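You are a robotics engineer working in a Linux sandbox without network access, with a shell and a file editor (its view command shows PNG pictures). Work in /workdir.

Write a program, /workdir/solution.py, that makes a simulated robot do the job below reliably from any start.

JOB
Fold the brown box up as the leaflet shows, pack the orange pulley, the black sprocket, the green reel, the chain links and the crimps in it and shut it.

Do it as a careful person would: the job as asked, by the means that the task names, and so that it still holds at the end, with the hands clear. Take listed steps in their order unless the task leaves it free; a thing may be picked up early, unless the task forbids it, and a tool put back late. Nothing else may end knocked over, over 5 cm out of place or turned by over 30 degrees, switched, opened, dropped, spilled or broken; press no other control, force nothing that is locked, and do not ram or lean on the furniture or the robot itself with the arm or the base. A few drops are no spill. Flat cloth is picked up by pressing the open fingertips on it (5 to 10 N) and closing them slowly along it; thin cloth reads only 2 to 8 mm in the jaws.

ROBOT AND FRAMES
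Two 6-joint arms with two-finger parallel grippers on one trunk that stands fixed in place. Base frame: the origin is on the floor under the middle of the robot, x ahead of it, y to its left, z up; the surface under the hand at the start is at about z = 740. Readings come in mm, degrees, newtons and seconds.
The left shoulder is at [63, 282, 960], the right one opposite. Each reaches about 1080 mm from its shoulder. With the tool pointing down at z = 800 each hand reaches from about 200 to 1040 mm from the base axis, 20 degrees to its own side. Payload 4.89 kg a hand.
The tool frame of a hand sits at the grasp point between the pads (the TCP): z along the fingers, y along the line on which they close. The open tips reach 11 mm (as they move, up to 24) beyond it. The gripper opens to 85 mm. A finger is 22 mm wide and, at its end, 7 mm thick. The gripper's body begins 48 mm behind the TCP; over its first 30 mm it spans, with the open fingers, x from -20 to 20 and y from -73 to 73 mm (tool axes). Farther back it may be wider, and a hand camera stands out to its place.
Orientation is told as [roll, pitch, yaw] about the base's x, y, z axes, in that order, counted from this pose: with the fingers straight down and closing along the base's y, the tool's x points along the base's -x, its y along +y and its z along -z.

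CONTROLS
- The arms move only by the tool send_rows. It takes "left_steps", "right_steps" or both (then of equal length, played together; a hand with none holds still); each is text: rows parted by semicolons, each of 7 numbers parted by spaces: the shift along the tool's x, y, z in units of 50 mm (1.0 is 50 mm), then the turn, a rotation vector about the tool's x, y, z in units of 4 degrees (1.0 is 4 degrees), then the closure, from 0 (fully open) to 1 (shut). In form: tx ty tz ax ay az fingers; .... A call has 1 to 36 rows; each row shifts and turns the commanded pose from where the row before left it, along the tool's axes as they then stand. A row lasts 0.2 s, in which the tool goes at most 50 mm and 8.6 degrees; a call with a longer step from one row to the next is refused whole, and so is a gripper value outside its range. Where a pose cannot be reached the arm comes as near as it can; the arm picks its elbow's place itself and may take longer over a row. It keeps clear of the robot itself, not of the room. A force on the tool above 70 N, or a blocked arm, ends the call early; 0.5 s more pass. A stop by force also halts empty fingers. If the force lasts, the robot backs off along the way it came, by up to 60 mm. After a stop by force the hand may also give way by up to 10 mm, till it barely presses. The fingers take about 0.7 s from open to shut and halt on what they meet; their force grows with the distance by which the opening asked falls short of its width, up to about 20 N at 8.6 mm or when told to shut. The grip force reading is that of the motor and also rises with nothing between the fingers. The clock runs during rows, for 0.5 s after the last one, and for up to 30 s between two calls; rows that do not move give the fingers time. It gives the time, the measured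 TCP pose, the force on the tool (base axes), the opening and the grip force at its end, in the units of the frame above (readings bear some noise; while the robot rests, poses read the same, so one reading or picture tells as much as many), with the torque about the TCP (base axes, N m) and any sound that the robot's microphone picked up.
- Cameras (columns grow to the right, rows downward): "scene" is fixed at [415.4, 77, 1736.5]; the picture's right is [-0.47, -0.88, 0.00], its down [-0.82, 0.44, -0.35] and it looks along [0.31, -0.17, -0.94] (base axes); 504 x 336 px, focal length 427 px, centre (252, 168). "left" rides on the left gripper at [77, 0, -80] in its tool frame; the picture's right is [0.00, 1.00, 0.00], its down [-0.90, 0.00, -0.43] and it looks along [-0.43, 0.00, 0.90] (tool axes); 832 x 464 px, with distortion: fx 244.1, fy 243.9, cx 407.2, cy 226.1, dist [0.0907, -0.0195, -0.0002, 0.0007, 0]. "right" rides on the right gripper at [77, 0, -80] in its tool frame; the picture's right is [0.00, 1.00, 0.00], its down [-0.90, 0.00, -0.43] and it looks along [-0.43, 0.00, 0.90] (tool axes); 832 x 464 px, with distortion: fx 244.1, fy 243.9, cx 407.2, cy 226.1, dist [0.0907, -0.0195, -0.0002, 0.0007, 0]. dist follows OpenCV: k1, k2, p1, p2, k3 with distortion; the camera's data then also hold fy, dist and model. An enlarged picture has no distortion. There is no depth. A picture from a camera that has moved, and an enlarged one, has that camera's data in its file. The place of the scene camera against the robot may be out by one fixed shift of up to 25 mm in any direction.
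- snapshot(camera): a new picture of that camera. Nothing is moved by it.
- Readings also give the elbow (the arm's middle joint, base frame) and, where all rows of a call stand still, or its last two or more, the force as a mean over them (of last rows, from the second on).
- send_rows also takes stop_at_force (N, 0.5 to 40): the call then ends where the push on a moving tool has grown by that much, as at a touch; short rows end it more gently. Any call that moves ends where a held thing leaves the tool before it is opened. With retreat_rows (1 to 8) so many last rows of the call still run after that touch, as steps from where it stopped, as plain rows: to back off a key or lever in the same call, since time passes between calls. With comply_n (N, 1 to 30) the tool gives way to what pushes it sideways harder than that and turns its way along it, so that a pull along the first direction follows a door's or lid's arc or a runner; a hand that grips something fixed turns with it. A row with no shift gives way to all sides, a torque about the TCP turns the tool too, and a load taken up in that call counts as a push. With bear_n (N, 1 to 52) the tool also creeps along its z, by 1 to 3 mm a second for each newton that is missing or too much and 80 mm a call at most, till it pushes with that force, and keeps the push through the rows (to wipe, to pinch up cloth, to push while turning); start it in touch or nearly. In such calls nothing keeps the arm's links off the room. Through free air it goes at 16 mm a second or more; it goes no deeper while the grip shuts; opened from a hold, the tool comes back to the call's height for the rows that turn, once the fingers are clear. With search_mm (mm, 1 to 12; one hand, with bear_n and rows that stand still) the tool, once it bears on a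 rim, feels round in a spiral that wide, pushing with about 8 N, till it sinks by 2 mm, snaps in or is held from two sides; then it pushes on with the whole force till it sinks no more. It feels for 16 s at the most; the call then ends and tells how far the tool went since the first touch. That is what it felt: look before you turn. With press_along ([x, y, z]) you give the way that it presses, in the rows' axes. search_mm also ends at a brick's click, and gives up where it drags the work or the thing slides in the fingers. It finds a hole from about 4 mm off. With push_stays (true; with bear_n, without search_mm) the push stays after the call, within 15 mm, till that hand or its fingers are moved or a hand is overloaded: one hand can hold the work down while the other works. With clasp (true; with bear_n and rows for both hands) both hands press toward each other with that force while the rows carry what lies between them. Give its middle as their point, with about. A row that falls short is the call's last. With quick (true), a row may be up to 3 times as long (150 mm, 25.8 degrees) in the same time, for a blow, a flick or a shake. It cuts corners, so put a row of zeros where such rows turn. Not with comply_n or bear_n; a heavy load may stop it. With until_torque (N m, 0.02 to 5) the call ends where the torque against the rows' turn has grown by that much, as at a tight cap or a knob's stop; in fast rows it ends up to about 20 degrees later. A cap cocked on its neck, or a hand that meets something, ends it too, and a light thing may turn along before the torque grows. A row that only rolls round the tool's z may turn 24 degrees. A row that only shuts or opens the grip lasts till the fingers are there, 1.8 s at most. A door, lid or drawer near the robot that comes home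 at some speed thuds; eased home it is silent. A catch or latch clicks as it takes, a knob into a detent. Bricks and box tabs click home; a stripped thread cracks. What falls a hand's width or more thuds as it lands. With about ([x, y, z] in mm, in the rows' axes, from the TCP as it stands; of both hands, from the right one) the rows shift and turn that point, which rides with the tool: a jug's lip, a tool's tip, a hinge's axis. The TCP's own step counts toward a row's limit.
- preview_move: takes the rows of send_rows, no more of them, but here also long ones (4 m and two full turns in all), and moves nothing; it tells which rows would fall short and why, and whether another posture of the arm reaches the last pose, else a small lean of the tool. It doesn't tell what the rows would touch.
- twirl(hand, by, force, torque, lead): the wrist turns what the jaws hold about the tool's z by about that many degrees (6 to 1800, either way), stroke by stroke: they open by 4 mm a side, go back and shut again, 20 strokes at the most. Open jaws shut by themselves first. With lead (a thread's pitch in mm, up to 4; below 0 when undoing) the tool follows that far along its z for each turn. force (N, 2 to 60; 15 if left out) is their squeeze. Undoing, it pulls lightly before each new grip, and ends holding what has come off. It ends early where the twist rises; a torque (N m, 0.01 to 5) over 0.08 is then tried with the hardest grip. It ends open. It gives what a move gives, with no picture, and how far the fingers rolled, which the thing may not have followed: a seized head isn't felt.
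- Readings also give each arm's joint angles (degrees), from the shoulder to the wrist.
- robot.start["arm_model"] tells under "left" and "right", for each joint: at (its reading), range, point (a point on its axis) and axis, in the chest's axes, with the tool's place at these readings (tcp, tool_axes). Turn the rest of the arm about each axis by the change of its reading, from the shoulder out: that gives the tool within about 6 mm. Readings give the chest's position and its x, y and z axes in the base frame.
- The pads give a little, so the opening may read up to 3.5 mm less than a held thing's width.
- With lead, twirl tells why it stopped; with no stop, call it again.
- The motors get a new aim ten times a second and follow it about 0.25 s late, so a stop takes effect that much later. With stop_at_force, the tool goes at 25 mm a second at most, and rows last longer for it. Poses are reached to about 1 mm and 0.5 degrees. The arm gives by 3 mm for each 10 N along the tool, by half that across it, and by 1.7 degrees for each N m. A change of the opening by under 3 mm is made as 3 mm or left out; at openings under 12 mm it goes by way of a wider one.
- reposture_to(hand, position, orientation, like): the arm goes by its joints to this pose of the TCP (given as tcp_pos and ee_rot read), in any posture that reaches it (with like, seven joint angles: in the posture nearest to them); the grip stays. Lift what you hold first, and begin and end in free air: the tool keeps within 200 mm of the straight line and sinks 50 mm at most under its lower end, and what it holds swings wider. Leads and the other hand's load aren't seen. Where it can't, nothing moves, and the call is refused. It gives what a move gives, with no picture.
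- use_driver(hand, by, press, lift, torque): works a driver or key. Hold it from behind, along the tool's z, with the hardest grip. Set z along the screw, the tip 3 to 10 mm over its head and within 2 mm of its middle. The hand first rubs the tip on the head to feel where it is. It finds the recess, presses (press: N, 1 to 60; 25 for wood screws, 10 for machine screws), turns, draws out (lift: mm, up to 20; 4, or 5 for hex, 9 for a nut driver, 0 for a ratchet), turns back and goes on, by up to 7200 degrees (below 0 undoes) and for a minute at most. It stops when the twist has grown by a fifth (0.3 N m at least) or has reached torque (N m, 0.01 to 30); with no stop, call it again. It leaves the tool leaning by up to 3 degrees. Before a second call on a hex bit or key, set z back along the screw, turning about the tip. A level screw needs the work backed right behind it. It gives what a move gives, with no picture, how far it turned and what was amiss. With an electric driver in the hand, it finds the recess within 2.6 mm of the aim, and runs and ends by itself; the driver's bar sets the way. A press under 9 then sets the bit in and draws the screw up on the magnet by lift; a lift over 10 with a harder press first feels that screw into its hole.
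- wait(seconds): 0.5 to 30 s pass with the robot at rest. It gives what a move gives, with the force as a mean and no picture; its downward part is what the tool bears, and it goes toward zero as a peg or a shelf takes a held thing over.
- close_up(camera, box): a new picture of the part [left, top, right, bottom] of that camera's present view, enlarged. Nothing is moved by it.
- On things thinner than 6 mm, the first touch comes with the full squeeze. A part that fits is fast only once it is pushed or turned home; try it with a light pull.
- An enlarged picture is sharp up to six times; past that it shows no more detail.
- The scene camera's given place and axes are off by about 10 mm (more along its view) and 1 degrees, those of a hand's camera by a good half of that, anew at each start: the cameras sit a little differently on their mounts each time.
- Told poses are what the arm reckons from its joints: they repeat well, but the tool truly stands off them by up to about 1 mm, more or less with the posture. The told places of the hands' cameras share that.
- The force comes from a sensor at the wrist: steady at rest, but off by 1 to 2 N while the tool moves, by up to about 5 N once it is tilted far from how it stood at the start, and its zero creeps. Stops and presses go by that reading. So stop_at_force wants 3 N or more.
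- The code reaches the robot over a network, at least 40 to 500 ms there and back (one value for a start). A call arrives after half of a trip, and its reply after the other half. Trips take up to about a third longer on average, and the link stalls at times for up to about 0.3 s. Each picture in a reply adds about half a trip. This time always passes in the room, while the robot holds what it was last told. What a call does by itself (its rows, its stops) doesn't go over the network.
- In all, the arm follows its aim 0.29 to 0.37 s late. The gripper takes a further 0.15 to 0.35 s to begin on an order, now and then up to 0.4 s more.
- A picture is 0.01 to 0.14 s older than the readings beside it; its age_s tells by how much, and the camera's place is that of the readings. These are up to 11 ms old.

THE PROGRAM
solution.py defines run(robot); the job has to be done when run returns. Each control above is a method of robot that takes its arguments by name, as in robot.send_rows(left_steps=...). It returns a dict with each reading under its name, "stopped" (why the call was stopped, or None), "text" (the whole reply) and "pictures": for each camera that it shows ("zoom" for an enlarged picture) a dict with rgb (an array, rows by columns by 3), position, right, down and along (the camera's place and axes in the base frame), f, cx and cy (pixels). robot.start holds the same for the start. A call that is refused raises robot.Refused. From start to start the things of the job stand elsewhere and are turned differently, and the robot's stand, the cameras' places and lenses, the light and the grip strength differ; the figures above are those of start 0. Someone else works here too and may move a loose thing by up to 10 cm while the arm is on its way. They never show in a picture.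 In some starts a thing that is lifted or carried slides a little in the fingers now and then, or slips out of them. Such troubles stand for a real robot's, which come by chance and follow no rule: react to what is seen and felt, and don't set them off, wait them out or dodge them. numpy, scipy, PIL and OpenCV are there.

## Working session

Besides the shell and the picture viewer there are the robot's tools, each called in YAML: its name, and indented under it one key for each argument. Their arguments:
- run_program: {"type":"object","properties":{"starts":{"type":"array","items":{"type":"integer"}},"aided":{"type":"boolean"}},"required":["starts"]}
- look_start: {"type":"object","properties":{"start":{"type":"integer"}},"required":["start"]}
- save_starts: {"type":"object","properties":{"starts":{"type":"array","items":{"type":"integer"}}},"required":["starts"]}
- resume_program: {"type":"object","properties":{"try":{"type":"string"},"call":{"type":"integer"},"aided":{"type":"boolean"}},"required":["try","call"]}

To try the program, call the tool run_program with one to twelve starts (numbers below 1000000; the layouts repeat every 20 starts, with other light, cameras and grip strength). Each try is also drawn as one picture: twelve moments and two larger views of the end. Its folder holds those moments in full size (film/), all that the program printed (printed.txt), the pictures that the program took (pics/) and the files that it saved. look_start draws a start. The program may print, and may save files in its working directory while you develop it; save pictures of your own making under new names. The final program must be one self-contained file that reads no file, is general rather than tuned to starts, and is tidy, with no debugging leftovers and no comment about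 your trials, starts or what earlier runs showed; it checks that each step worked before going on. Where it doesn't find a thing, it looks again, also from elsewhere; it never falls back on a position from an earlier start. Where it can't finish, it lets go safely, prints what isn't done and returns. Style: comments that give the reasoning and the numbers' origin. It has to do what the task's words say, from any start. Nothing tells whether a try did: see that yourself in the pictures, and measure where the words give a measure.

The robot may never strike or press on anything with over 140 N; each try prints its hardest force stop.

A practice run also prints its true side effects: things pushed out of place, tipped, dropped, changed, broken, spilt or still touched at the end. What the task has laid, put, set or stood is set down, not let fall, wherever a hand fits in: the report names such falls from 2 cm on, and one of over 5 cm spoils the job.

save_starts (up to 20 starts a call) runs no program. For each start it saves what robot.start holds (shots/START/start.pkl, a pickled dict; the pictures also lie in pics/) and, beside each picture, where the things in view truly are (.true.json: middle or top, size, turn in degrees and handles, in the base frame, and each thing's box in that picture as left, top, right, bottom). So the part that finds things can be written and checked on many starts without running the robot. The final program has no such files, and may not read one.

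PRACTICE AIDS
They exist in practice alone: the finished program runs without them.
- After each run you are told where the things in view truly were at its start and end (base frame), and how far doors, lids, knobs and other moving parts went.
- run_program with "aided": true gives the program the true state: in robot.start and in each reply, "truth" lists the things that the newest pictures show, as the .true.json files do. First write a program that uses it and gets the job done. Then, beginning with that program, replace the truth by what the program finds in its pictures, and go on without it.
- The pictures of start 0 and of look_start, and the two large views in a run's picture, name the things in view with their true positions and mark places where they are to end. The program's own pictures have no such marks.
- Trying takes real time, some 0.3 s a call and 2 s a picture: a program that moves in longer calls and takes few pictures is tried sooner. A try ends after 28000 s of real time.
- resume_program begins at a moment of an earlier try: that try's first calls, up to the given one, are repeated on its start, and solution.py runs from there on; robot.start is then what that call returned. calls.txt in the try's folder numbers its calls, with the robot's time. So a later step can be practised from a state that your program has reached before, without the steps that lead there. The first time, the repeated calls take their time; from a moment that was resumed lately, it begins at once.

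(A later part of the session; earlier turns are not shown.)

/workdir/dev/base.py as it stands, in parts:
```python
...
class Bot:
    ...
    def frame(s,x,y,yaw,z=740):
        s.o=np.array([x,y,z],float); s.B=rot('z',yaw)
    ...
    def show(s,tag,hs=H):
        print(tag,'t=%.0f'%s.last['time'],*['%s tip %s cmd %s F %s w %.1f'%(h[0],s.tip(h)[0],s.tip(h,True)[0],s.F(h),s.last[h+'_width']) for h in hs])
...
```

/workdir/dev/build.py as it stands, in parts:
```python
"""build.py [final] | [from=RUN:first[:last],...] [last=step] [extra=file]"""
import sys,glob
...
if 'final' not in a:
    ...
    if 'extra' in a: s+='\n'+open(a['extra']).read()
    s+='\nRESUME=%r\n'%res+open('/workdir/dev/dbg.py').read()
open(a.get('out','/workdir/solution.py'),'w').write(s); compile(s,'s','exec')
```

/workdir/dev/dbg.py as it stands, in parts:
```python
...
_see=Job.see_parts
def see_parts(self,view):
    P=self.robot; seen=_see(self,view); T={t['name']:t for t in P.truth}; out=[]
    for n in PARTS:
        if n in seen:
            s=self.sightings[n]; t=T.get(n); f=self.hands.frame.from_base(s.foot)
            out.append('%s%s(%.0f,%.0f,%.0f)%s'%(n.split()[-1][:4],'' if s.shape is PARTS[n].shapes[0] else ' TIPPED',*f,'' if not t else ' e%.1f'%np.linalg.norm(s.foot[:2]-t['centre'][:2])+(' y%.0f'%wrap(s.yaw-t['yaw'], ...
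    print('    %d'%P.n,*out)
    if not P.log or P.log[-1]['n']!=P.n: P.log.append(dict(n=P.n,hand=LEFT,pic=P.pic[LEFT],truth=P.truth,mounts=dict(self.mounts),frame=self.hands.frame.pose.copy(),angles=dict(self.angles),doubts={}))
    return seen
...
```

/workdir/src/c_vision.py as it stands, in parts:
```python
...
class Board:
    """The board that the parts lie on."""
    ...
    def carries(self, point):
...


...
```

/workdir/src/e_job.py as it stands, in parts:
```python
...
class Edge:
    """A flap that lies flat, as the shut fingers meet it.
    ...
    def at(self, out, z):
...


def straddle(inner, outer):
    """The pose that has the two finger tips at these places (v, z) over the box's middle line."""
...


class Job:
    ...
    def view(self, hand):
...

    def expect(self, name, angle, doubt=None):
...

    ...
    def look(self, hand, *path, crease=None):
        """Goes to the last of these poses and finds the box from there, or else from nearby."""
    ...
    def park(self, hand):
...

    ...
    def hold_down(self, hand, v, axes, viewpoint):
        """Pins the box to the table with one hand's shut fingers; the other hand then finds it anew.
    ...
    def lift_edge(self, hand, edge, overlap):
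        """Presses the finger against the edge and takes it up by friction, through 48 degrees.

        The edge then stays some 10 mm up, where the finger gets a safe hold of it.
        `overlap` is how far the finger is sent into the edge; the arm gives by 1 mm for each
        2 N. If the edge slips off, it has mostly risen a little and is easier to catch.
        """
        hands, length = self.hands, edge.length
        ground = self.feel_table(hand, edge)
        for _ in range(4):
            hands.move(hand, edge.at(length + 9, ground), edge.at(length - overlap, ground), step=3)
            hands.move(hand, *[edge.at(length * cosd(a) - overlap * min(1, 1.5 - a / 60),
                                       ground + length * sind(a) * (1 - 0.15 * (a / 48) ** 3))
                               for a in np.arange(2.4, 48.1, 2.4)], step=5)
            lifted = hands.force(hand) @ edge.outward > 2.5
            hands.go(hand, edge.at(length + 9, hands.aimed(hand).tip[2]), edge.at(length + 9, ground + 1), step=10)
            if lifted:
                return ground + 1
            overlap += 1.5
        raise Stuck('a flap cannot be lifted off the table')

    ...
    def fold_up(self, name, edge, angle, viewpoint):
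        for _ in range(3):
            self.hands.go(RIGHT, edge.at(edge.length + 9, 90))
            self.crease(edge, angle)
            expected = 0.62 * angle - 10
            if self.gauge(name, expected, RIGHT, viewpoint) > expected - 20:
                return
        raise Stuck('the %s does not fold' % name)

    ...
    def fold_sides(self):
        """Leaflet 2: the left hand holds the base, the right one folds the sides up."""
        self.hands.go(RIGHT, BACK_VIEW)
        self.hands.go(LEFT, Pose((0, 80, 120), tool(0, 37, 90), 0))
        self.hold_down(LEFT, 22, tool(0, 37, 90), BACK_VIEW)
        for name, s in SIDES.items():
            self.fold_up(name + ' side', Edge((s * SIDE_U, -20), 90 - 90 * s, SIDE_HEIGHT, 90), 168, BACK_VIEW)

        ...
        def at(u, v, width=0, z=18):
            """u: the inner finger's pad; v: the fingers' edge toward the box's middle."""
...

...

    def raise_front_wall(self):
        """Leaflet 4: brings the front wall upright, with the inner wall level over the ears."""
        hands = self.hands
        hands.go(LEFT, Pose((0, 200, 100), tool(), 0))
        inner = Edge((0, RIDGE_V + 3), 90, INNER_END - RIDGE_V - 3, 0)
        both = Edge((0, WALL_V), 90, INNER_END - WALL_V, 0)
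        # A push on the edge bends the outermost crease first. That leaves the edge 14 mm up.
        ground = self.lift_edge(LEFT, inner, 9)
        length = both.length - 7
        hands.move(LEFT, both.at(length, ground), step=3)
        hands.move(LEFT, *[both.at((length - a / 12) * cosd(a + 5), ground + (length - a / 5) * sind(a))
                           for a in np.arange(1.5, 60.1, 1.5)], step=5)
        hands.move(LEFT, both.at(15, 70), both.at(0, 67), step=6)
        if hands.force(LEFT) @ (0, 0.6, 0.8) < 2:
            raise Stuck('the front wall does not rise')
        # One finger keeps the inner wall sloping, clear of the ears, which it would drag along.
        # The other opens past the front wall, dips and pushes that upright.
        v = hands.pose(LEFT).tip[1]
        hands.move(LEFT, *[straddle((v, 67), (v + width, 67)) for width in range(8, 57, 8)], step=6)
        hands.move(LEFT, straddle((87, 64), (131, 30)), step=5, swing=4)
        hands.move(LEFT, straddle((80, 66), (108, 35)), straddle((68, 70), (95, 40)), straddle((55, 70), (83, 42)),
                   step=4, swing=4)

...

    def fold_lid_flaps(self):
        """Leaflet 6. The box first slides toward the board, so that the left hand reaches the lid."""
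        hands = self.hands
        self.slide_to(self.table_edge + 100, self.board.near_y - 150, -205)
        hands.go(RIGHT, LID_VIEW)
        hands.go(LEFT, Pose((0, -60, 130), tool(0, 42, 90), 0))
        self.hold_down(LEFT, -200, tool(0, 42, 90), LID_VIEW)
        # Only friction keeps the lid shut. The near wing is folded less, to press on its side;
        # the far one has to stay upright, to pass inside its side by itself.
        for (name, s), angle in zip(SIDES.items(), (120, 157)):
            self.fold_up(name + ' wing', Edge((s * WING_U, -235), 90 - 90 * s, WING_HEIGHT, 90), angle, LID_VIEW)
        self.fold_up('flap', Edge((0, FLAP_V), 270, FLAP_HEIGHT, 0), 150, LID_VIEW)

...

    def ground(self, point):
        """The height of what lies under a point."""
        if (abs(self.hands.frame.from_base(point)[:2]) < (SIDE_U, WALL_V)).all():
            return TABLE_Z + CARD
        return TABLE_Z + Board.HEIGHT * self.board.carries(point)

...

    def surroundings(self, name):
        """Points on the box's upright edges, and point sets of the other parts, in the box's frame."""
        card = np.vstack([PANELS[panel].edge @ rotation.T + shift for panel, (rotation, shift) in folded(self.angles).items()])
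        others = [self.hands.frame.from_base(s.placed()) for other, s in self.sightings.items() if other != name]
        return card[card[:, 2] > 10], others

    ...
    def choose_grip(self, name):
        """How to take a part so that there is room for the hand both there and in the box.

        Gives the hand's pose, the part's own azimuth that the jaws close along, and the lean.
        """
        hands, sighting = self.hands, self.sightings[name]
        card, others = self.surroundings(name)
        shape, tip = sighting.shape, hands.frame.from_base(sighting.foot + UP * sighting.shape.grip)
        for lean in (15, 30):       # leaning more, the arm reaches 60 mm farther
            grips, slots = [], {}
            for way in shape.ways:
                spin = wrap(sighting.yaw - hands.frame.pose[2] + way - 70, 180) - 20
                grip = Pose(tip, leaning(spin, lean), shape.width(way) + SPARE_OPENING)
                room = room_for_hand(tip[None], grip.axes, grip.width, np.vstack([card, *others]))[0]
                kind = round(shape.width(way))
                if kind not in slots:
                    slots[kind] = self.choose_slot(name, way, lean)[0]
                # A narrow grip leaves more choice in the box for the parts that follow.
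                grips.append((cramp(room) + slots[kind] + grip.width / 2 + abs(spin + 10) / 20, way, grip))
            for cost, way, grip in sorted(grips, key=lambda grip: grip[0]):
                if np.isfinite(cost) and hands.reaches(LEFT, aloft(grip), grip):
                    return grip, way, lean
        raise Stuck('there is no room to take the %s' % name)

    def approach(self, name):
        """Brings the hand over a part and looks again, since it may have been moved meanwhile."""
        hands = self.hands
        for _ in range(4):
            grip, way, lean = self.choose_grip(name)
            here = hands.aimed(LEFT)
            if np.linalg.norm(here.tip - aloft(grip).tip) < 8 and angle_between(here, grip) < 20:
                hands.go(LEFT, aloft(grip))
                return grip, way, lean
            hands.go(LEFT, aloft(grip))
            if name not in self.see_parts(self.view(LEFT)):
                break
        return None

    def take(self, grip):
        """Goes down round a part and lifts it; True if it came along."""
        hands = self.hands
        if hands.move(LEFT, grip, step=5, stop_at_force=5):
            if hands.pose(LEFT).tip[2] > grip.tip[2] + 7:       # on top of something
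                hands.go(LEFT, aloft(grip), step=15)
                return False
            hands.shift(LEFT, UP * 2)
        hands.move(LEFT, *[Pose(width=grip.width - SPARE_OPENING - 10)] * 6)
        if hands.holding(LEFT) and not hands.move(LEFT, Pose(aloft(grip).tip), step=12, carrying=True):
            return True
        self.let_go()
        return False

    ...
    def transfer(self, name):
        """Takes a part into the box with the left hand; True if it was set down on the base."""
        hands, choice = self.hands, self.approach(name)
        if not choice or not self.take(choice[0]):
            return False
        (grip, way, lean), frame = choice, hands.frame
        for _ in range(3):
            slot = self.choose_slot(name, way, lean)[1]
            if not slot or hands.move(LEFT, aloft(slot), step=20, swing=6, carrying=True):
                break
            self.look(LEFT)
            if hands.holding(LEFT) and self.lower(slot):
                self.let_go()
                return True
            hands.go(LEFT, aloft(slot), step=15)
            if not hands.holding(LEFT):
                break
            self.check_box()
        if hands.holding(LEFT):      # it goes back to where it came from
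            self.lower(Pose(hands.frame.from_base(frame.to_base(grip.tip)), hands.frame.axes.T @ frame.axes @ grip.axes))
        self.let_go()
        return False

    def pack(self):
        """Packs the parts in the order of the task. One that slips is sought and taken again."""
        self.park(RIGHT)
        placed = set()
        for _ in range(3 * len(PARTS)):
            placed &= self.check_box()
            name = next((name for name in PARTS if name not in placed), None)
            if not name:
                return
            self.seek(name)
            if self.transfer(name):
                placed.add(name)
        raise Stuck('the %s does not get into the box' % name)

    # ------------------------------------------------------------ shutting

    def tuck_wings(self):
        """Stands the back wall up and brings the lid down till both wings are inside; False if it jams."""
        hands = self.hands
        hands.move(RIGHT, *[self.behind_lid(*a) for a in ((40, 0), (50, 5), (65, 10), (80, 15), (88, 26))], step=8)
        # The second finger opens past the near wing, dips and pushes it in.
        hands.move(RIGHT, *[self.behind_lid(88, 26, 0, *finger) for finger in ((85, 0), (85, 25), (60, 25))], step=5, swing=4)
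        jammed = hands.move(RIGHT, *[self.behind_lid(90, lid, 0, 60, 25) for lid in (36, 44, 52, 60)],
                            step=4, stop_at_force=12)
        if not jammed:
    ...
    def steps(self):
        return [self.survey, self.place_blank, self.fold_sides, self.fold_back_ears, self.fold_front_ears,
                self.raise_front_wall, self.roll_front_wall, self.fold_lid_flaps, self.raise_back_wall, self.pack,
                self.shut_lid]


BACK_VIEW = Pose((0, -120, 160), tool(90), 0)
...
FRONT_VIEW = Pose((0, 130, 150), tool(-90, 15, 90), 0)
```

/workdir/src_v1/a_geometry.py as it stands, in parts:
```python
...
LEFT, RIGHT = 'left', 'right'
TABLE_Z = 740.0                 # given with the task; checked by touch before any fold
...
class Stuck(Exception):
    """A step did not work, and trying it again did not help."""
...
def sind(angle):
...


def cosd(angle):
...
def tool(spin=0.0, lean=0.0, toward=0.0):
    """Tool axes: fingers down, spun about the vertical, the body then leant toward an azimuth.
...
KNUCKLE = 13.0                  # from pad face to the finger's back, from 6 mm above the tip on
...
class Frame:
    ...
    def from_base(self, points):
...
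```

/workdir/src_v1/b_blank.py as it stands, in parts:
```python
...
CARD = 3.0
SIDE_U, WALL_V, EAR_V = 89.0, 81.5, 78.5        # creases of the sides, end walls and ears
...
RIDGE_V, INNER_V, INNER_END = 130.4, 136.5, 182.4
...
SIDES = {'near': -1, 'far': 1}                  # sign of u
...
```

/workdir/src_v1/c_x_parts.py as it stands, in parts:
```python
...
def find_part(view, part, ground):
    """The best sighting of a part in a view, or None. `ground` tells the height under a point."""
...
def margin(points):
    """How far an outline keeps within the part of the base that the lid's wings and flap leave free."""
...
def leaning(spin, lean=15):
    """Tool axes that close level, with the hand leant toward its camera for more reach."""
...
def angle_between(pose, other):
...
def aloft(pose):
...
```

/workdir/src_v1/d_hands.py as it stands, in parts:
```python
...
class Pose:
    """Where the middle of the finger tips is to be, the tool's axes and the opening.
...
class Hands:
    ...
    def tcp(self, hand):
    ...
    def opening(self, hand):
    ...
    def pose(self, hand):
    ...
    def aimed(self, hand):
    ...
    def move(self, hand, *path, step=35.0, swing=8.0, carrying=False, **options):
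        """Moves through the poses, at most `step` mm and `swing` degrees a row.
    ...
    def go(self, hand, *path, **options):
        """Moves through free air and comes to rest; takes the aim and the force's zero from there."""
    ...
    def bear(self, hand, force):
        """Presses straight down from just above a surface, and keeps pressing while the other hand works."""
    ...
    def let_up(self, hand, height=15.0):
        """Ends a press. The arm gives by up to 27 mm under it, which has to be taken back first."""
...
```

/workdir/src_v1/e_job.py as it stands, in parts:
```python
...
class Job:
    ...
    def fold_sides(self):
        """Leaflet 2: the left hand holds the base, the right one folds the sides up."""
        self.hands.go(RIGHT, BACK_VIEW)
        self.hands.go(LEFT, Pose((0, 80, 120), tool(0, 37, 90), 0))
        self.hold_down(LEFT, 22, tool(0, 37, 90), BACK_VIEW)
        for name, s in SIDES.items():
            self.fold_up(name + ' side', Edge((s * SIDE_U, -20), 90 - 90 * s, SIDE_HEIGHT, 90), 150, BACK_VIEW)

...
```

```bash
cd /workdir; python3 - <<'E'
p='src/e_job.py'; s=open(p).read()
s=s.replace("SIDE_HEIGHT, 90), 168, BACK_VIEW)","SIDE_HEIGHT, 90), 150, BACK_VIEW)")
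a=s.index("    def raise_front_wall(self):"); b=s.index("    def fold_lid_flaps(self):")
new='''    def stand_sides(self):
        """Folding the ears leaves the sides leaning out, which lifts the ears' ends into the inner wall's way.

        Pushed upright once more, a side stays 8 degrees steeper.
        """
        touch = SIDE_U + CARD / 2 + KNUCKLE
        for s in SIDES.values():
            path = [(touch + 24, 90), (touch + 24, 35), (touch - 2, 35), (touch - 2, 35), (touch + 12, 35), (touch + 12, 90)]
            self.hands.go(LEFT, *[Pose((s * u, 45, z), tool(-90, 20, 90), 0) for u, z in path], step=12)

    def raise_front_wall(self):
        """Leaflet 4: lifts the front wall off the table, by the edge of the inner wall."""
        hands = self.hands
        self.stand_sides()
        hands.go(LEFT, Pose((0, 200, 100), tool(), 0))
        inner = Edge((0, RIDGE_V + 3), 90, INNER_END - RIDGE_V - 3, 0)
        both = Edge((0, WALL_V), 90, INNER_END - WALL_V, 0)
        # A push on the edge bends the outermost crease first. That leaves the edge 14 mm up.
        ground = self.lift_edge(LEFT, inner, 9)
        length = both.length - 7
        hands.move(LEFT, both.at(length, ground), step=3)
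        hands.move(LEFT, *[both.at((length - a / 12) * cosd(a + 5), ground + (length - a / 5) * sind(a))
                           for a in np.arange(1.5, 60.1, 1.5)], step=5)
        hands.move(LEFT, both.at(15, 70), both.at(0, 67), step=6)
        if hands.force(LEFT) @ (0, 0.6, 0.8) < 2:
            raise Stuck('the front wall does not rise')

    def roll_inner_wall(self):
        """Stands the front wall up and folds the inner wall down against it; False if that jams on the ears."""
        hands = self.hands
        # One finger keeps the inner wall sloping, clear of the ears, which it would drag along.
        # The other opens past the front wall, dips and pushes that upright.
        v = hands.pose(LEFT).tip[1]
        hands.move(LEFT, *[straddle((v, 67), (v + width, 67)) for width in range(8, 57, 8)], step=6)
        hands.move(LEFT, straddle((87, 64), (131, 30)), step=5, swing=4)
        hands.move(LEFT, straddle((80, 66), (108, 35)), straddle((68, 70), (95, 40)), straddle((55, 70), (83, 42)),
                   step=4, swing=4)
        # Sinking and shutting folds the one wall against the other.
        for inner, outer in (((53, 55), (83.5, 41)), ((52, 40), (85, 36)), ((53, 28), (85, 28)), ((55, 18), (85, 18)),
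                             ((57, 9), (85, 9)), ((64, 9), (84, 9)), ((68, 9), (83.5, 9)), ((74, 9), (83, 9))):
            hands.move(LEFT, straddle(inner, outer), step=4, swing=4)
            if hands.force(LEFT)[2] > 35 or hands.opening(LEFT) > hands.width[LEFT] + 15:
                return False
        hands.move(LEFT, *[Pose(width=0)] * 5)
        return hands.opening(LEFT) < 14         # three layers of card are 9 mm

    def seat_tabs(self):
        """Presses on the ridge while the left hand pinches the roll; True once both tabs have clicked."""
        hands, v = self.hands, WALL_V - 3.2
        # The left hand leans aside and keeps its hold, to make room for the right one.
        hands.move(LEFT, Pose((0, v, 12), width=17), Pose((-30, v, 14), tool(0, 25, 180)), Pose((-30, v, 13), width=12),
                   step=5, swing=3)
        hands.let_up(RIGHT, 12)
        hands.go(RIGHT, Pose((10, -60, 90)), Pose((90, -40, 110), tool(90, 10, 0)), Pose((55, v - 1, 90)),
                 Pose((55, v - 1, 64)))
        hands.move(RIGHT, Pose((55, v - 1, 45)), step=2, stop_at_force=4)
        # The tabs bear on the base and drop in as the pinch sweeps them over their slots.
        for force in (20, 30, 40, 48):
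            if hands.clicks < 2:
                hands.bear(RIGHT, force)
            for width in (0, 14):
                if hands.clicks < 2:
                    hands.move(LEFT, *[Pose(width=width)] * 5)
        hands.move(LEFT, *[Pose(width=30)] * 3)
        hands.let_up(RIGHT, 40)
        hands.go(RIGHT, Pose((55, -60, 140)), Pose((0, -130, 150), tool()))
        return hands.clicks >= 2

    def roll_front_wall(self):
        """Leaflet 5: rolls the inner wall down over the ears till its two tabs click into the base.

        A try that fails has softened the creases for the next.
        """
        hands = self.hands
        for _ in range(3):
            hands.clicks = 0
            rolled = self.roll_inner_wall()
            if rolled and self.seat_tabs():
                break
            hands.aim[LEFT] = hands.tcp(LEFT)
            hands.move(LEFT, *[Pose(width=60)] * 3)
            hands.go(LEFT, Pose((0, 85, 110), tool()), step=15)
            # Let go, the walls stand about so.
            for name, angle, doubt in (('front wall', 50, 8), ('ridge', 40, 20), ('inner wall', 50, 25)):
                self.expect(name, angle, doubt)
            if rolled:
                hands.go(RIGHT, Pose((0, -90, 120), tool(0, 37, 270), 0))
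                self.hold_down(RIGHT, -30, tool(0, 37, 270), FRONT_VIEW)
            hands.go(LEFT, Pose((0, 135, 110), tool(), 0), Pose((0, 135, 72)), step=20)
            hands.move(LEFT, Pose((0, 104, 70)), Pose((0, 89, 67)), step=6)
        else:
            raise Stuck('the front wall does not roll and click home')
        for name, angle in (('front wall', 89.5), ('ridge', 82), ('inner wall', 97)):
            self.expect(name, angle)
        for name in SIDES:
            self.expect(name + ' side', 89)
            self.expect(name + ' front ear', 90)
        hands.go(LEFT, Pose((-30, WALL_V - 3.2, 110)), step=15)
        self.park(LEFT)

'''
s=s[:a]+new+s[b:]
open(p,'w').write(s)
E
python3 dev/build.py from=053_start21:raise_front_wall,053_start25:raise_front_wall,053_start23:raise_front_wall last=roll_front_wall
```

```text
resume 053_start21 call 114
resume 053_start25 call 106
resume 053_start23 call 107
```

resume_program:
  try: "053_start25"
  call: 106
  aided: true

```text
start 25: the program ran to its end; ended at 346 s after 16 calls; force stops 0; side effects: none; picture: runs/058_start25/film.png
truly, at the start (base frame, mm): brown box middle [719.0, -168.0, 741.0], turned 178.0 degrees; orange pulley middle [665.0, 170.0, 758.0], turned -90.0 degrees; brown box inside top [719.0, -170.0, 743.0], turned 178.0 degrees; black sprocket middle [705.0, 90.0, 758.0], turned -90.0 degrees; green reel middle [750.0, 170.0, 759.0], turned -90.0 degrees; chain links middle [795.0, 90.0, 759.0], turned -90.0 degrees; crimps middle [840.0, 170.0, 759.0], turned -90.0 degrees; brown box right back ear middle [602.0, -270.0, 741.0], turned to 0.0 degrees (shut 90.0, open 0.0); brown box back wall middle [715.0, -274.0, 741.0], turned to -0.0 degrees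 (shut 90.0, open 0.0); brown box right lid wing middle [609.0, -374.0, 741.0], turned to 0.0 degrees (shut 90.0, open 0.0); brown box right side middle [606.0, -164.0, 741.0], turned to 0.0 degrees (shut 90.0, open 0.0); brown box lid middle [712.0, -374.0, 741.0], turned to 0.0 degrees (shut 90.0, open 0.0); brown box left back ear middle [828.0, -277.0, 741.0], turned to 0.0 degrees (shut 90.0, open 0.0); brown box left lid wing middle [815.0, -381.0, 741.0], turned to 0.0 degrees (shut 90.0, open 0.0); brown box lid flap middle [709.0, -470.0, 741.0], turned to 0.0 degrees (shut 90.0, open 0.0); brown box left side middle [832.0, -172.0, 741.0], turned to 0.0 degrees (shut 90.0, open 0.0)
truly, at the end (base frame, mm): brown box middle [628.0, -167.0, 742.0], turned -179.0 degrees; orange pulley middle [665.0, 170.0, 758.0], turned -90.0 degrees; brown box inside top [628.0, -169.0, 743.0], turned -179.0 degrees; black sprocket middle [705.0, 90.0, 758.0], turned -90.0 degrees; green reel middle [750.0, 170.0, 759.0], turned -90.0 degrees; chain links middle [795.0, 90.0, 759.0], turned -90.0 degrees; crimps middle [840.0, 170.0, 759.0], turned -90.0 degrees; brown box inner wall middle [625.0, -24.0, 782.0], turned to 5.1 degrees (shut 90.0, open 0.0); brown box left back ear middle [694.0, -242.0, 769.0], turned to 93.8 degrees (shut 90.0, open 0.0); brown box right back ear middle [564.0, -245.0, 769.0], turned to 93.4 degrees (shut 90.0, open 0.0); brown box left front ear middle [689.0, -87.0, 769.0], turned to 88.5 degrees (shut 90.0, open 0.0); brown box right front ear middle [563.0, -89.0, 769.0], turned to 87.5 degrees (shut 90.0, open 0.0); brown box left side middle [720.0, -165.0, 765.0], turned to 83.0 degrees (shut 90.0, open 0.0); brown box right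 side middle [536.0, -169.0, 765.0], turned to 82.5 degrees (shut 90.0, open 0.0); brown box wall top middle [625.0, -38.0, 759.0], turned to 36.6 degrees (shut 90.0, open 0.0); brown box back wall middle [630.0, -273.0, 742.0], turned to 0.0 degrees (shut 90.0, open 0.0)
truly, parts that move: brown box right back ear turns from 90 (shut) to 0 (open) degrees: 0 at the start, -9 to 172 on the way, 93.4 at the end; brown box back wall turns from 90 (shut) to 0 (open) degrees: -0 at the start, -0 to -0 on the way, 0 at the end; brown box right lid wing turns from 90 (shut) to 0 (open) degrees: 0 at the start, 0 to 0 on the way, 0 at the end; brown box right side turns from 90 (shut) to 0 (open) degrees: 0 at the start, -0.6 to 138.8 on the way, 82.5 at the end; brown box lid turns from 90 (shut) to 0 (open) degrees: 0 at the start, 0 to 0 on the way, -0 at the end; brown box left back ear turns from 90 (shut) to 0 (open) degrees: 0 at the start, -10.8 to 172 on the way, 93.8 at the end; brown box left lid wing turns from 90 (shut) to 0 (open) degrees: 0 at the start, 0 to 0 on the way, 0 at the end; brown box lid flap turns from 90 (shut) to 0 (open) degrees: 0 at the start, 0 to 0 on the way, 0 at the end
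== raise_front_wall call 106 t 0
Stopped: the front wall does not rise. Not done: raise front wall, roll front wall, end.
  122 end [ 629.1 -164.6    1.2] err [1.3 2.5 0. ] iw 0/5 fbe 90/94 nbe 91/93 ffe 89/88 nfe 90/88 fs 75/83 ns 75/82 ridge 0/37
calls 122 t 344.9 cpu 0
```

```bash
cd /workdir; r=$(ls runs | tail -1); echo $r; cut -c1-200 runs/$r/trace.txt | sed -E 's/[a-z_]+:[0-9]+ //; s/aim \[[^]]*\]//' | head -40
```

```text
058_start25
107 t293 stand_sides:1101 | l tip [-114.9   45.2   89.4]  F [ 0.4 -0.  -0.1] w 0.0 g 18 nbe=93 fbe=94 nfe=88 ns=82 fs=74 ffe=88 
108 t301 stand_sides:1101 | l tip [114.6  45.1  78. ]  F [-0.1 -0.4  0.4] w 0.0 g 19 fs=83 
109 t302 stand_sides:1101 | l tip [114.4  45.4  89.6]  F [-0.6 -0.8  1.2] w 0.0 g 19  
110 t306 | l tip [  0.1 200.   99.9]  F [ 0.9 -0.2 -0.6] w 0.0 g 19  
111 t309 feel_table:978 | l tip [  0.3 199.2   5.4]  F [-0.7  0.1  1. ] w 0.0 g 18  
112 t311 feel_table:979 | l tip [  0.4 198.4  -0.4]  F [-0.1  1.4  0.4] w 0.0 g 19  ['stopped in row 5 (left hand): the force on the tool changed ']
113 t313 lift_edge:992 | l tip [  0.1 185.6  -0.6]  F [-1.4 12.3  3.3] w 0.0 g 18  
114 t318 lift_edge:993 | l tip [  0.4 172.7  32. ]  F [-0.3 12.6  5.7] w 0.0 g 18 iw=17 ridge=24 
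115 t321 lift_edge:997 | l tip [  0.4 199.6   0.7]  F [ 0.5 -0.  -0.1] w 0.0 g 18 iw=3 ridge=8 
116 t323 | l tip [  0.1 190.9   0.5]  F [-1.  22.   3.9] w 0.0 g 18  
117 t332 | l tip [ -0.2 135.4  67.8]  F [ 0.7  3.2 -0.2] w 0.0 g 19 iw=17 ridge=47 fw=26 
118 t333 | l tip [ -0.4 126.7  71.5]  F [ 0.9  3.3 -0.4] w 0.0 g 18 ridge=50 fw=31 
119 t336 | l tip [-0.8 89.  67.3]  F [0.7 2.6 0.3] w 0.0 g 18 ridge=75 fw=44 
120 t340 let_up:772 | l tip [ -1.1  88.7 183.9]  F [-0.4  0.  -0.4] w 0.0 g 19 fw=17 
121 t345 let_up:772 | r tip [ -0.9 -27.2 168.4]  F [-0.8 -0.1  0. ] w 0.0 g 18 iw=5 ridge=37 
```

```bash
cd /workdir; python3 - <<'E'
p='src/e_job.py'; s=open(p).read()
def rep(a,b):
    global s
    assert s.count(a)==1,(s.count(a),a); s=s.replace(a,b)
rep('''            hands.move(hand, edge.at(length + 9, ground), edge.at(length - overlap, ground), step=3)
            hands.move(hand, *[edge''','''            hands.move(hand, edge.at(length + 9, ground), edge.at(length - overlap, ground), step=3)
            if hands.force(hand) @ edge.outward < 3:        # it is up already
                return ground + 1
            hands.move(hand, *[edge''')
rep("viewpoint) > expected - 20:","viewpoint) > expected - 12:")
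rep('''        if hands.force(LEFT) @ (0, 0.6, 0.8) < 2:
            raise Stuck('the front wall does not rise')
''','')
rep("        return hands.opening(LEFT) < 14         # three layers of card are 9 mm","        return 6 < hands.opening(LEFT) < 14     # the roll is 9 mm thick")
rep("    def roll_front_wall(self):\n        \"\"\"Leaflet 5: rolls the inner wall down over the ears till its two tabs click into the base.",
    "    def fold_front_wall(self):\n        \"\"\"Leaflet 4 and 5: the wall goes up, over the ears and down, till its two tabs click into the base.")
rep('"""Leaflet 4: lifts the front wall','"""Lifts the front wall')
rep("            hands.clicks = 0\n","            hands.clicks = 0\n            self.raise_front_wall()\n")
rep('''            hands.go(LEFT, Pose((0, 135, 110), tool(), 0), Pose((0, 135, 72)), step=20)
            hands.move(LEFT, Pose((0, 104, 70)), Pose((0, 89, 67)), step=6)
''','')
rep("self.raise_front_wall, self.roll_front_wall, self.fold_lid_flaps","self.fold_front_wall, self.fold_lid_flaps")
open(p,'w').write(s)
E
for r in runs/053_start2*; do cp $r/state_raise_front_wall.txt $r/state_fold_front_wall.txt; done
python3 dev/build.py from=053_start21:fold_front_wall,053_start25:fold_front_wall,053_start23:fold_front_wall last=fold_front_wall
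cat > dev/tr.sh <<'E'
#!/bin/bash
# tr.sh [RUN] [from] [n]
r=${1:-$(ls /workdir/runs | tail -1)}; echo $r; awk -v a=${2:-0} '$1>=a' /workdir/runs/$r/trace.txt | sed -E 's/[a-z_]+:[0-9]+ //; s/ aim \[[^]]*\]//g; s/ +/ /g' | cut -c1-170 | head -${3:-40}
E
chmod +x dev/tr.sh
```

```text
resume 053_start21 call 114
resume 053_start25 call 106
resume 053_start23 call 107
```

resume_program:
  try: "053_start25"
  call: 106
  aided: true

```text
start 25: the program ran to its end; ended at 465 s after 60 calls; force stops 0; side effects: none; picture: runs/059_start25/film.png
truly, at the start (base frame, mm): brown box middle [719.0, -168.0, 741.0], turned 178.0 degrees; orange pulley middle [665.0, 170.0, 758.0], turned -90.0 degrees; brown box inside top [719.0, -170.0, 743.0], turned 178.0 degrees; black sprocket middle [705.0, 90.0, 758.0], turned -90.0 degrees; green reel middle [750.0, 170.0, 759.0], turned -90.0 degrees; chain links middle [795.0, 90.0, 759.0], turned -90.0 degrees; crimps middle [840.0, 170.0, 759.0], turned -90.0 degrees; brown box right back ear middle [602.0, -270.0, 741.0], turned to 0.0 degrees (shut 90.0, open 0.0); brown box back wall middle [715.0, -274.0, 741.0], turned to -0.0 degrees (shut 90.0, open 0.0); brown box right lid wing middle [609.0, -374.0, 741.0], turned to 0.0 degrees (shut 90.0, open 0.0); brown box right side middle [606.0, -164.0, 741.0], turned to 0.0 degrees (shut 90.0, open 0.0); brown box lid middle [712.0, -374.0, 741.0], turned to 0.0 degrees (shut 90.0, open 0.0); brown box left back ear middle [828.0, -277.0, 741.0], turned to 0.0 degrees (shut 90.0, open 0.0); brown box left lid wing middle [815.0, -381.0, 741.0], turned to 0.0 degrees (shut 90.0, open 0.0); brown box lid flap middle [709.0, -470.0, 741.0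], turned to 0.0 degrees (shut 90.0, open 0.0); brown box left side middle [832.0, -172.0, 741.0], turned to 0.0 degrees (shut 90.0, open 0.0)
truly, at the end (base frame, mm): brown box middle [628.0, -166.0, 742.0], turned -179.0 degrees; orange pulley middle [665.0, 170.0, 758.0], turned -90.0 degrees; brown box inside top [628.0, -168.0, 743.0], turned -179.0 degrees; black sprocket middle [705.0, 90.0, 758.0], turned -90.0 degrees; green reel middle [750.0, 170.0, 759.0], turned -90.0 degrees; chain links middle [795.0, 90.0, 759.0], turned -90.0 degrees; crimps middle [840.0, 170.0, 759.0], turned -90.0 degrees; brown box left back ear middle [692.0, -241.0, 766.0], turned to 93.8 degrees (shut 90.0, open 0.0); brown box right back ear middle [567.0, -244.0, 766.0], turned to 93.4 degrees (shut 90.0, open 0.0); brown box back wall middle [630.0, -272.0, 741.0], turned to -0.0 degrees (shut 90.0, open 0.0); brown box lid middle [632.0, -372.0, 741.0], turned to 0.0 degrees (shut 90.0, open 0.0); brown box left side middle [717.0, -164.0, 766.0], turned to 89.1 degrees (shut 90.0, open 0.0); brown box right side middle [539.0, -168.0, 766.0], turned to 89.0 degrees (shut 90.0, open 0.0); brown box left lid wing middle [735.0, -373.0, 742.0], turned to 0.0 degrees (shut 90.0, open 0.0); brown box right lid wing middle [529.0, -377.0, 742.0], turned to 0.0 degrees (shut 90.0, open 0.0); brown box wall top middle [626.0, -87.0, 790.0], turned to 80.5 degrees (shut 90.0, open 0.0)
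truly, parts that move: brown box right back ear turns from 90 (shut) to 0 (open) degrees: 0 at the start, 0 to 93.4 on the way, 93.4 at the end; brown box back wall turns from 90 (shut) to 0 (open) degrees: -0 at the start, -0 to 0.1 on the way, -0 at the end; brown box right lid wing turns from 90 (shut) to 0 (open) degrees: 0 at the start, 0 to 0 on the way, 0 at the end; brown box right side turns from 90 (shut) to 0 (open) degrees: 0 at the start, 0 to 90.8 on the way, 89 at the end; brown box lid turns from 90 (shut) to 0 (open) degrees: 0 at the start, 0 to 0 on the way, 0 at the end; brown box left back ear turns from 90 (shut) to 0 (open) degrees: 0 at the start, 0 to 93.8 on the way, 93.8 at the end; brown box left lid wing turns from 90 (shut) to 0 (open) degrees: 0 at the start, 0 to 0 on the way, 0 at the end; brown box lid flap turns from 90 (shut) to 0 (open) degrees: 0 at the start, 0 to 0 on the way, 0 at the end
== fold_front_wall call 106 t 0
   > 123 ['fold_front_wall:1170', 'roll_inner_wall:1133'] stopped in row 6 (left hand): the held thing left the tool; the commanded pose is now the 
   > 156 ['seat_tabs:1145', 'let_up:772'] heard: click, click
== next fold_lid_flaps call 163
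The box is folded, packed and shut.
  166 end [ 629.1 -164.6    1.2] err [ 1.1  1.  -0.1] fbe 90/94 nbe 91/93 fs 89/89 ns 89/89 ridge 82/80
calls 166 t 464.2 cpu 0
```

```bash
cd /workdir; dev/tr.sh "" 119 30
```

```text
059_start25
119 t336 raise_front_wall:1118 | l tip [-0.7 89.2 68.2] F [-0.7 2.2 1.7] w 0.0 g 18 ridge=70 fw=47 
120 t338 roll_inner_wall:1126 | l tip [ -0.6 117.7 68.4] F [0.1 2.2 2.1] w 56.6 g 0 iw=15 ridge=71 
121 t341 roll_inner_wall:1127 | l tip [ -1.1 109.3 48.1] F [-0.5 3.4 1.4] w 56.9 g 0 
122 t345 roll_inner_wall:1128 | l tip [-0.3 69.6 57.1] F [0.4 5.2 1.8] w 40.2 g 1 ridge=52 iw=10 fw=83 
123 t348 roll_inner_wall:1133 | l tip [-0.2 68.8 49.7] F [-0.3 3.3 2.4] w 33.5 g 0 ridge=65 iw=12 fw=91 nfe=98 ffe=98 ns=85 ['stopped in row 6 (left hand): the held thing
124 t349 roll_inner_wall:1133 | l tip [-0.4 68.8 49.6] F [0.3 3.9 3.6] w 33.9 g 0 
125 t351 roll_inner_wall:1133 | l tip [-0.4 68. 41.4] F [-1.1 1.2 7.3] w 34.7 g 2 ridge=89 iw=19 nfe=96 ffe=96 ns=90 
126 t352 roll_inner_wall:1133 | l tip [-0.3 66.6 32.6] F [-1.6 -3.5 9.4] w 34.3 g 3 ridge=99 iw=34 nfe=93 ffe=93 
127 t354 roll_inner_wall:1133 | l tip [-0.3 67. 23.8] F [-1.3 -5.5 9.4] w 34.3 g 4 iw=57 
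128 t356 roll_inner_wall:1133 | l tip [-0.3 64.9 19.3] F [-2.3 -9.8 18.4] w 37.1 g 15 iw=60 fw=89 nfe=90 ffe=90 
129 t358 roll_inner_wall:1133 | l tip [-0.1 65.8 20.2] F [ -2.6 -17.5 17.6] w 35.5 g 15 
130 t359 | l tip [-0.5 73.4 9.1] F [-0.2 -0.2 1.5] w 60.8 g 1 iw=52 ridge=96 
131 t362 | l tip [ 1. 91.5 99.7] F [-0.3 1.2 -0.1] w 60.1 g 0 iw=32 ridge=57 fw=52 ns=82 ffe=88 
132 t369 stand_sides:1103 | l tip [-116. 45.6 90. ] F [-1. -0.1 -0.1] w 0.0 g 19 nfe=88 fw=50 
133 t377 stand_sides:1103 | l tip [115.6 44.7 79.2] F [ 2.1 0.8 -0.1] w 0.0 g 18 
134 t379 stand_sides:1103 | l tip [114.8 45.1 90. ] F [1.1 0.1 0.2] w 0.0 g 19 
135 t383 raise_front_wall:1109 | l tip [ 0.5 199.6 99.6] F [ 0.6 -0.9 0.3] w 0.0 g 19 
136 t385 feel_table:978 | l tip [ -1. 198.8 6.5] F [-0.6 0.3 0.3] w 0.0 g 19 
137 t387 feel_table:979 | l tip [ 0.1 198.5 -0.3] F [-0.5 0.8 0.9] w 0.0 g 18 ['stopped in row 5 (left hand): the force on the tool changed ']
138 t389 lift_edge:992 | l tip [ 0.5 180.8 -0.5] F [-0.1 1.3 0.9] w 0.0 g 19 
139 t391 raise_front_wall:1115 | l tip [ 0.7 182.9 -0. ] F [-0.4 -0.1 -0.6] w 0.0 g 19 
140 t399 raise_front_wall:1116 | l tip [ -0.1 135.4 67.8] F [ 0.4 -0.1 -0.3] w 0.0 g 19 
141 t401 raise_front_wall:1116 | l tip [ -0.1 127.3 71.9] F [-0.4 0.2 -0.2] w 0.0 g 19 
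142 t403 raise_front_wall:1118 | l tip [-0.3 89.6 67.1] F [0.1 0.5 0.1] w 0.0 g 18 
143 t406 roll_inner_wall:1126 | l tip [ 0.1 118.4 67.4] F [-0.6 -0.7 -0.1] w 56.9 g 0 fw=52 
144 t408 roll_inner_wall:1127 | l tip [ 0.4 109.2 47.6] F [-0.4 0.8 -0.9] w 56.9 g 0 
145 t412 roll_inner_wall:1128 | l tip [-0. 70.3 55.5] F [-0.2 3. -1.8] w 39.8 g 1 fw=84 
146 t415 roll_inner_wall:1133 | l tip [ 0.2 69. 48.7] F [-0.4 3.7 0.5] w 33.5 g 1 iw=34 nfe=90 
147 t417 roll_inner_wall:1133 | l tip [ 0.1 68.7 39.3] F [-0.3 0.1 2.4] w 33.5 g 1 ridge=72 iw=45 fw=86 ns=87 
148 t418 roll_inner_wall:1133 | l tip [ 0.1 69.1 29. ] F [ 0.2 -0.4 1.8] w 33.5 g 1 ridge=87 iw=48 fw=87 ns=89 
```

```bash
cd /workdir; python3 - <<'E'
p='src/e_job.py'; s=open(p).read()
def rep(a,b):
    global s
    assert s.count(a)==1,(s.count(a),a); s=s.replace(a,b)
a=s.index("        # Sinking and shutting folds"); b=s.index("            hands.move(LEFT, straddle(inner, outer), step=4, swing=4)\n")
s=s[:a]+'''        # Sinking folds the inner wall down. The jaws shut only once they are past its edge:
        # pressed from above, its tabs would jam on the base.
        for inner, outer in (((53, 55), (83.5, 41)), ((51, 40), (85, 36)), ((50, 28), (85, 28)), ((50, 17), (85, 17)),
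                             ((50, 7), (85, 7)), ((62, 7), (84.5, 7)), ((68, 8), (83.5, 8)), ((74, 9), (83, 9))):
'''+s[b:]
a=s.index("    def ground(self, point):"); b=s.index("    def surroundings(self, name):")
s=s[:a]+'''    def in_box(self, point):
        return bool((abs(self.hands.frame.from_base(point)[:2]) < (SIDE_U, WALL_V)).all())

    def ground(self, point):
        """The height of what lies under a point."""
        return TABLE_Z + (CARD if self.in_box(point) else Board.HEIGHT * self.board.carries(point))

    def see_parts(self, view, inside=False):
        """Notes the parts that a view shows inside or else outside the box; gives their names."""
        seen = {name: find_part(view, part, self.ground) for name, part in PARTS.items()}
        seen = {name: found for name, found in seen.items() if found and self.in_box(found.foot) == inside}
        self.sightings.update(seen)
        return set(seen)

    def check_box(self, expected):
        """Gives the names of the parts in the box; looks from more sides if an expected one does not show.

        The camera stands over a wall each time, so that no wall hides anything.
        """
        seen = set()
        for tip, spin in (((15, 0, 150), 0), ((0, -22, 150), -75), ((35, 25, 115), 10)):
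            fit = self.look(LEFT, Pose(tip, leaning(spin)))
            seen |= self.see_parts(fit.outlines[0].view, inside=True)
            if expected <= seen:
                break
        return seen

    def seek(self, name):
        """Looks for a part over the board, and then all round the board and the box; True if it shows."""
        hands = self.hands
        board = hands.frame.from_base(self.board.frame.origin)
        for tip, spin in ((board + (-10, 0, 200), 0), (board + (20, -110, 200), -20), (board + (-90, 0, 200), 0),
                          (board + (40, 110, 200), 0), ((70, 60, 230), -45), ((-50, -30, 250), -70)):
            hands.go(LEFT, Pose(tip, leaning(spin), 60))
            if name in self.see_parts(self.view(LEFT)):
                return True
        return False

'''+s[b:]
rep("        Gives the hand's pose, the part's own azimuth that the jaws close along, and the lean.\n",
    "        Gives the hand's pose, the part's own azimuth that the jaws close along and the lean, or None.\n")
rep("        raise Stuck('there is no room to take the %s' % name)\n","        return None\n")
a=s.index("    def approach(self, name):"); b=s.index("    def take(self, grip):")
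s=s[:a]+'''    def approach(self, name):
        """Brings the hand over a part and looks again, since it may have been moved meanwhile.

        Gives the grip as choose_grip does. Over a part in the box, the walls would be in the camera's way.
        """
        hands = self.hands
        for _ in range(4):
            choice = self.choose_grip(name)
            if not choice:
                break
            here, there = hands.aimed(LEFT), aloft(choice[0])
            hands.go(LEFT, there)
            settled = np.linalg.norm(here.tip - there.tip) < 8 and angle_between(here, there) < 20
            if settled or self.in_box(self.sightings[name].foot):
                return choice
            if name not in self.see_parts(self.view(LEFT)):
                break
        return None

'''+s[b:]
rep("            self.check_box()\n","            self.check_box(set())\n")
a=s.index("    def pack(self):"); b=s.index("    # ------------------------------------------------------------ shutting")
s=s[:a]+'''    def pack(self):
        """Packs the parts in the order of the task. One that slips is sought and taken again.

        So is one that lies where the lid's wings or flap will come down, if the hand gets at it.
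        """
        self.park(RIGHT)
        placed, tries = set(), dict.fromkeys(PARTS, 5)
        while True:
            inside = self.check_box(placed)
            done = {name for name in inside if not tries[name]
                    or name in placed and margin(self.hands.frame.from_base(self.sightings[name].placed())) > 0}
            for name in (name for name in PARTS if name not in done):
                if name in inside or self.seek(name):
                    break
                if name not in placed:      # else it was felt to land in the box, and is nowhere outside
                    raise Stuck('the %s cannot be found' % name)
            else:
                return
            if not tries[name]:
                raise Stuck('the %s does not get into the box' % name)
            tries[name] -= 1
            placed = placed | {name} if self.transfer(name) else placed - {name}

'''+s[b:]
open(p,'w').write(s)
p='dev/dbg.py'; s=open(p).read()
rep("def see_parts(self,view):\n    P=self.robot; seen=_see(self,view)","def see_parts(self,view,inside=False):\n    P=self.robot; seen=_see(self,view,inside)")
rep("print('    %d'%P.n,*out)","print('    %d'%P.n,'in' if inside else 'out',*out)")
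open(p,'w').write(s)
E
python3 dev/build.py
```

```text
(no output)
```

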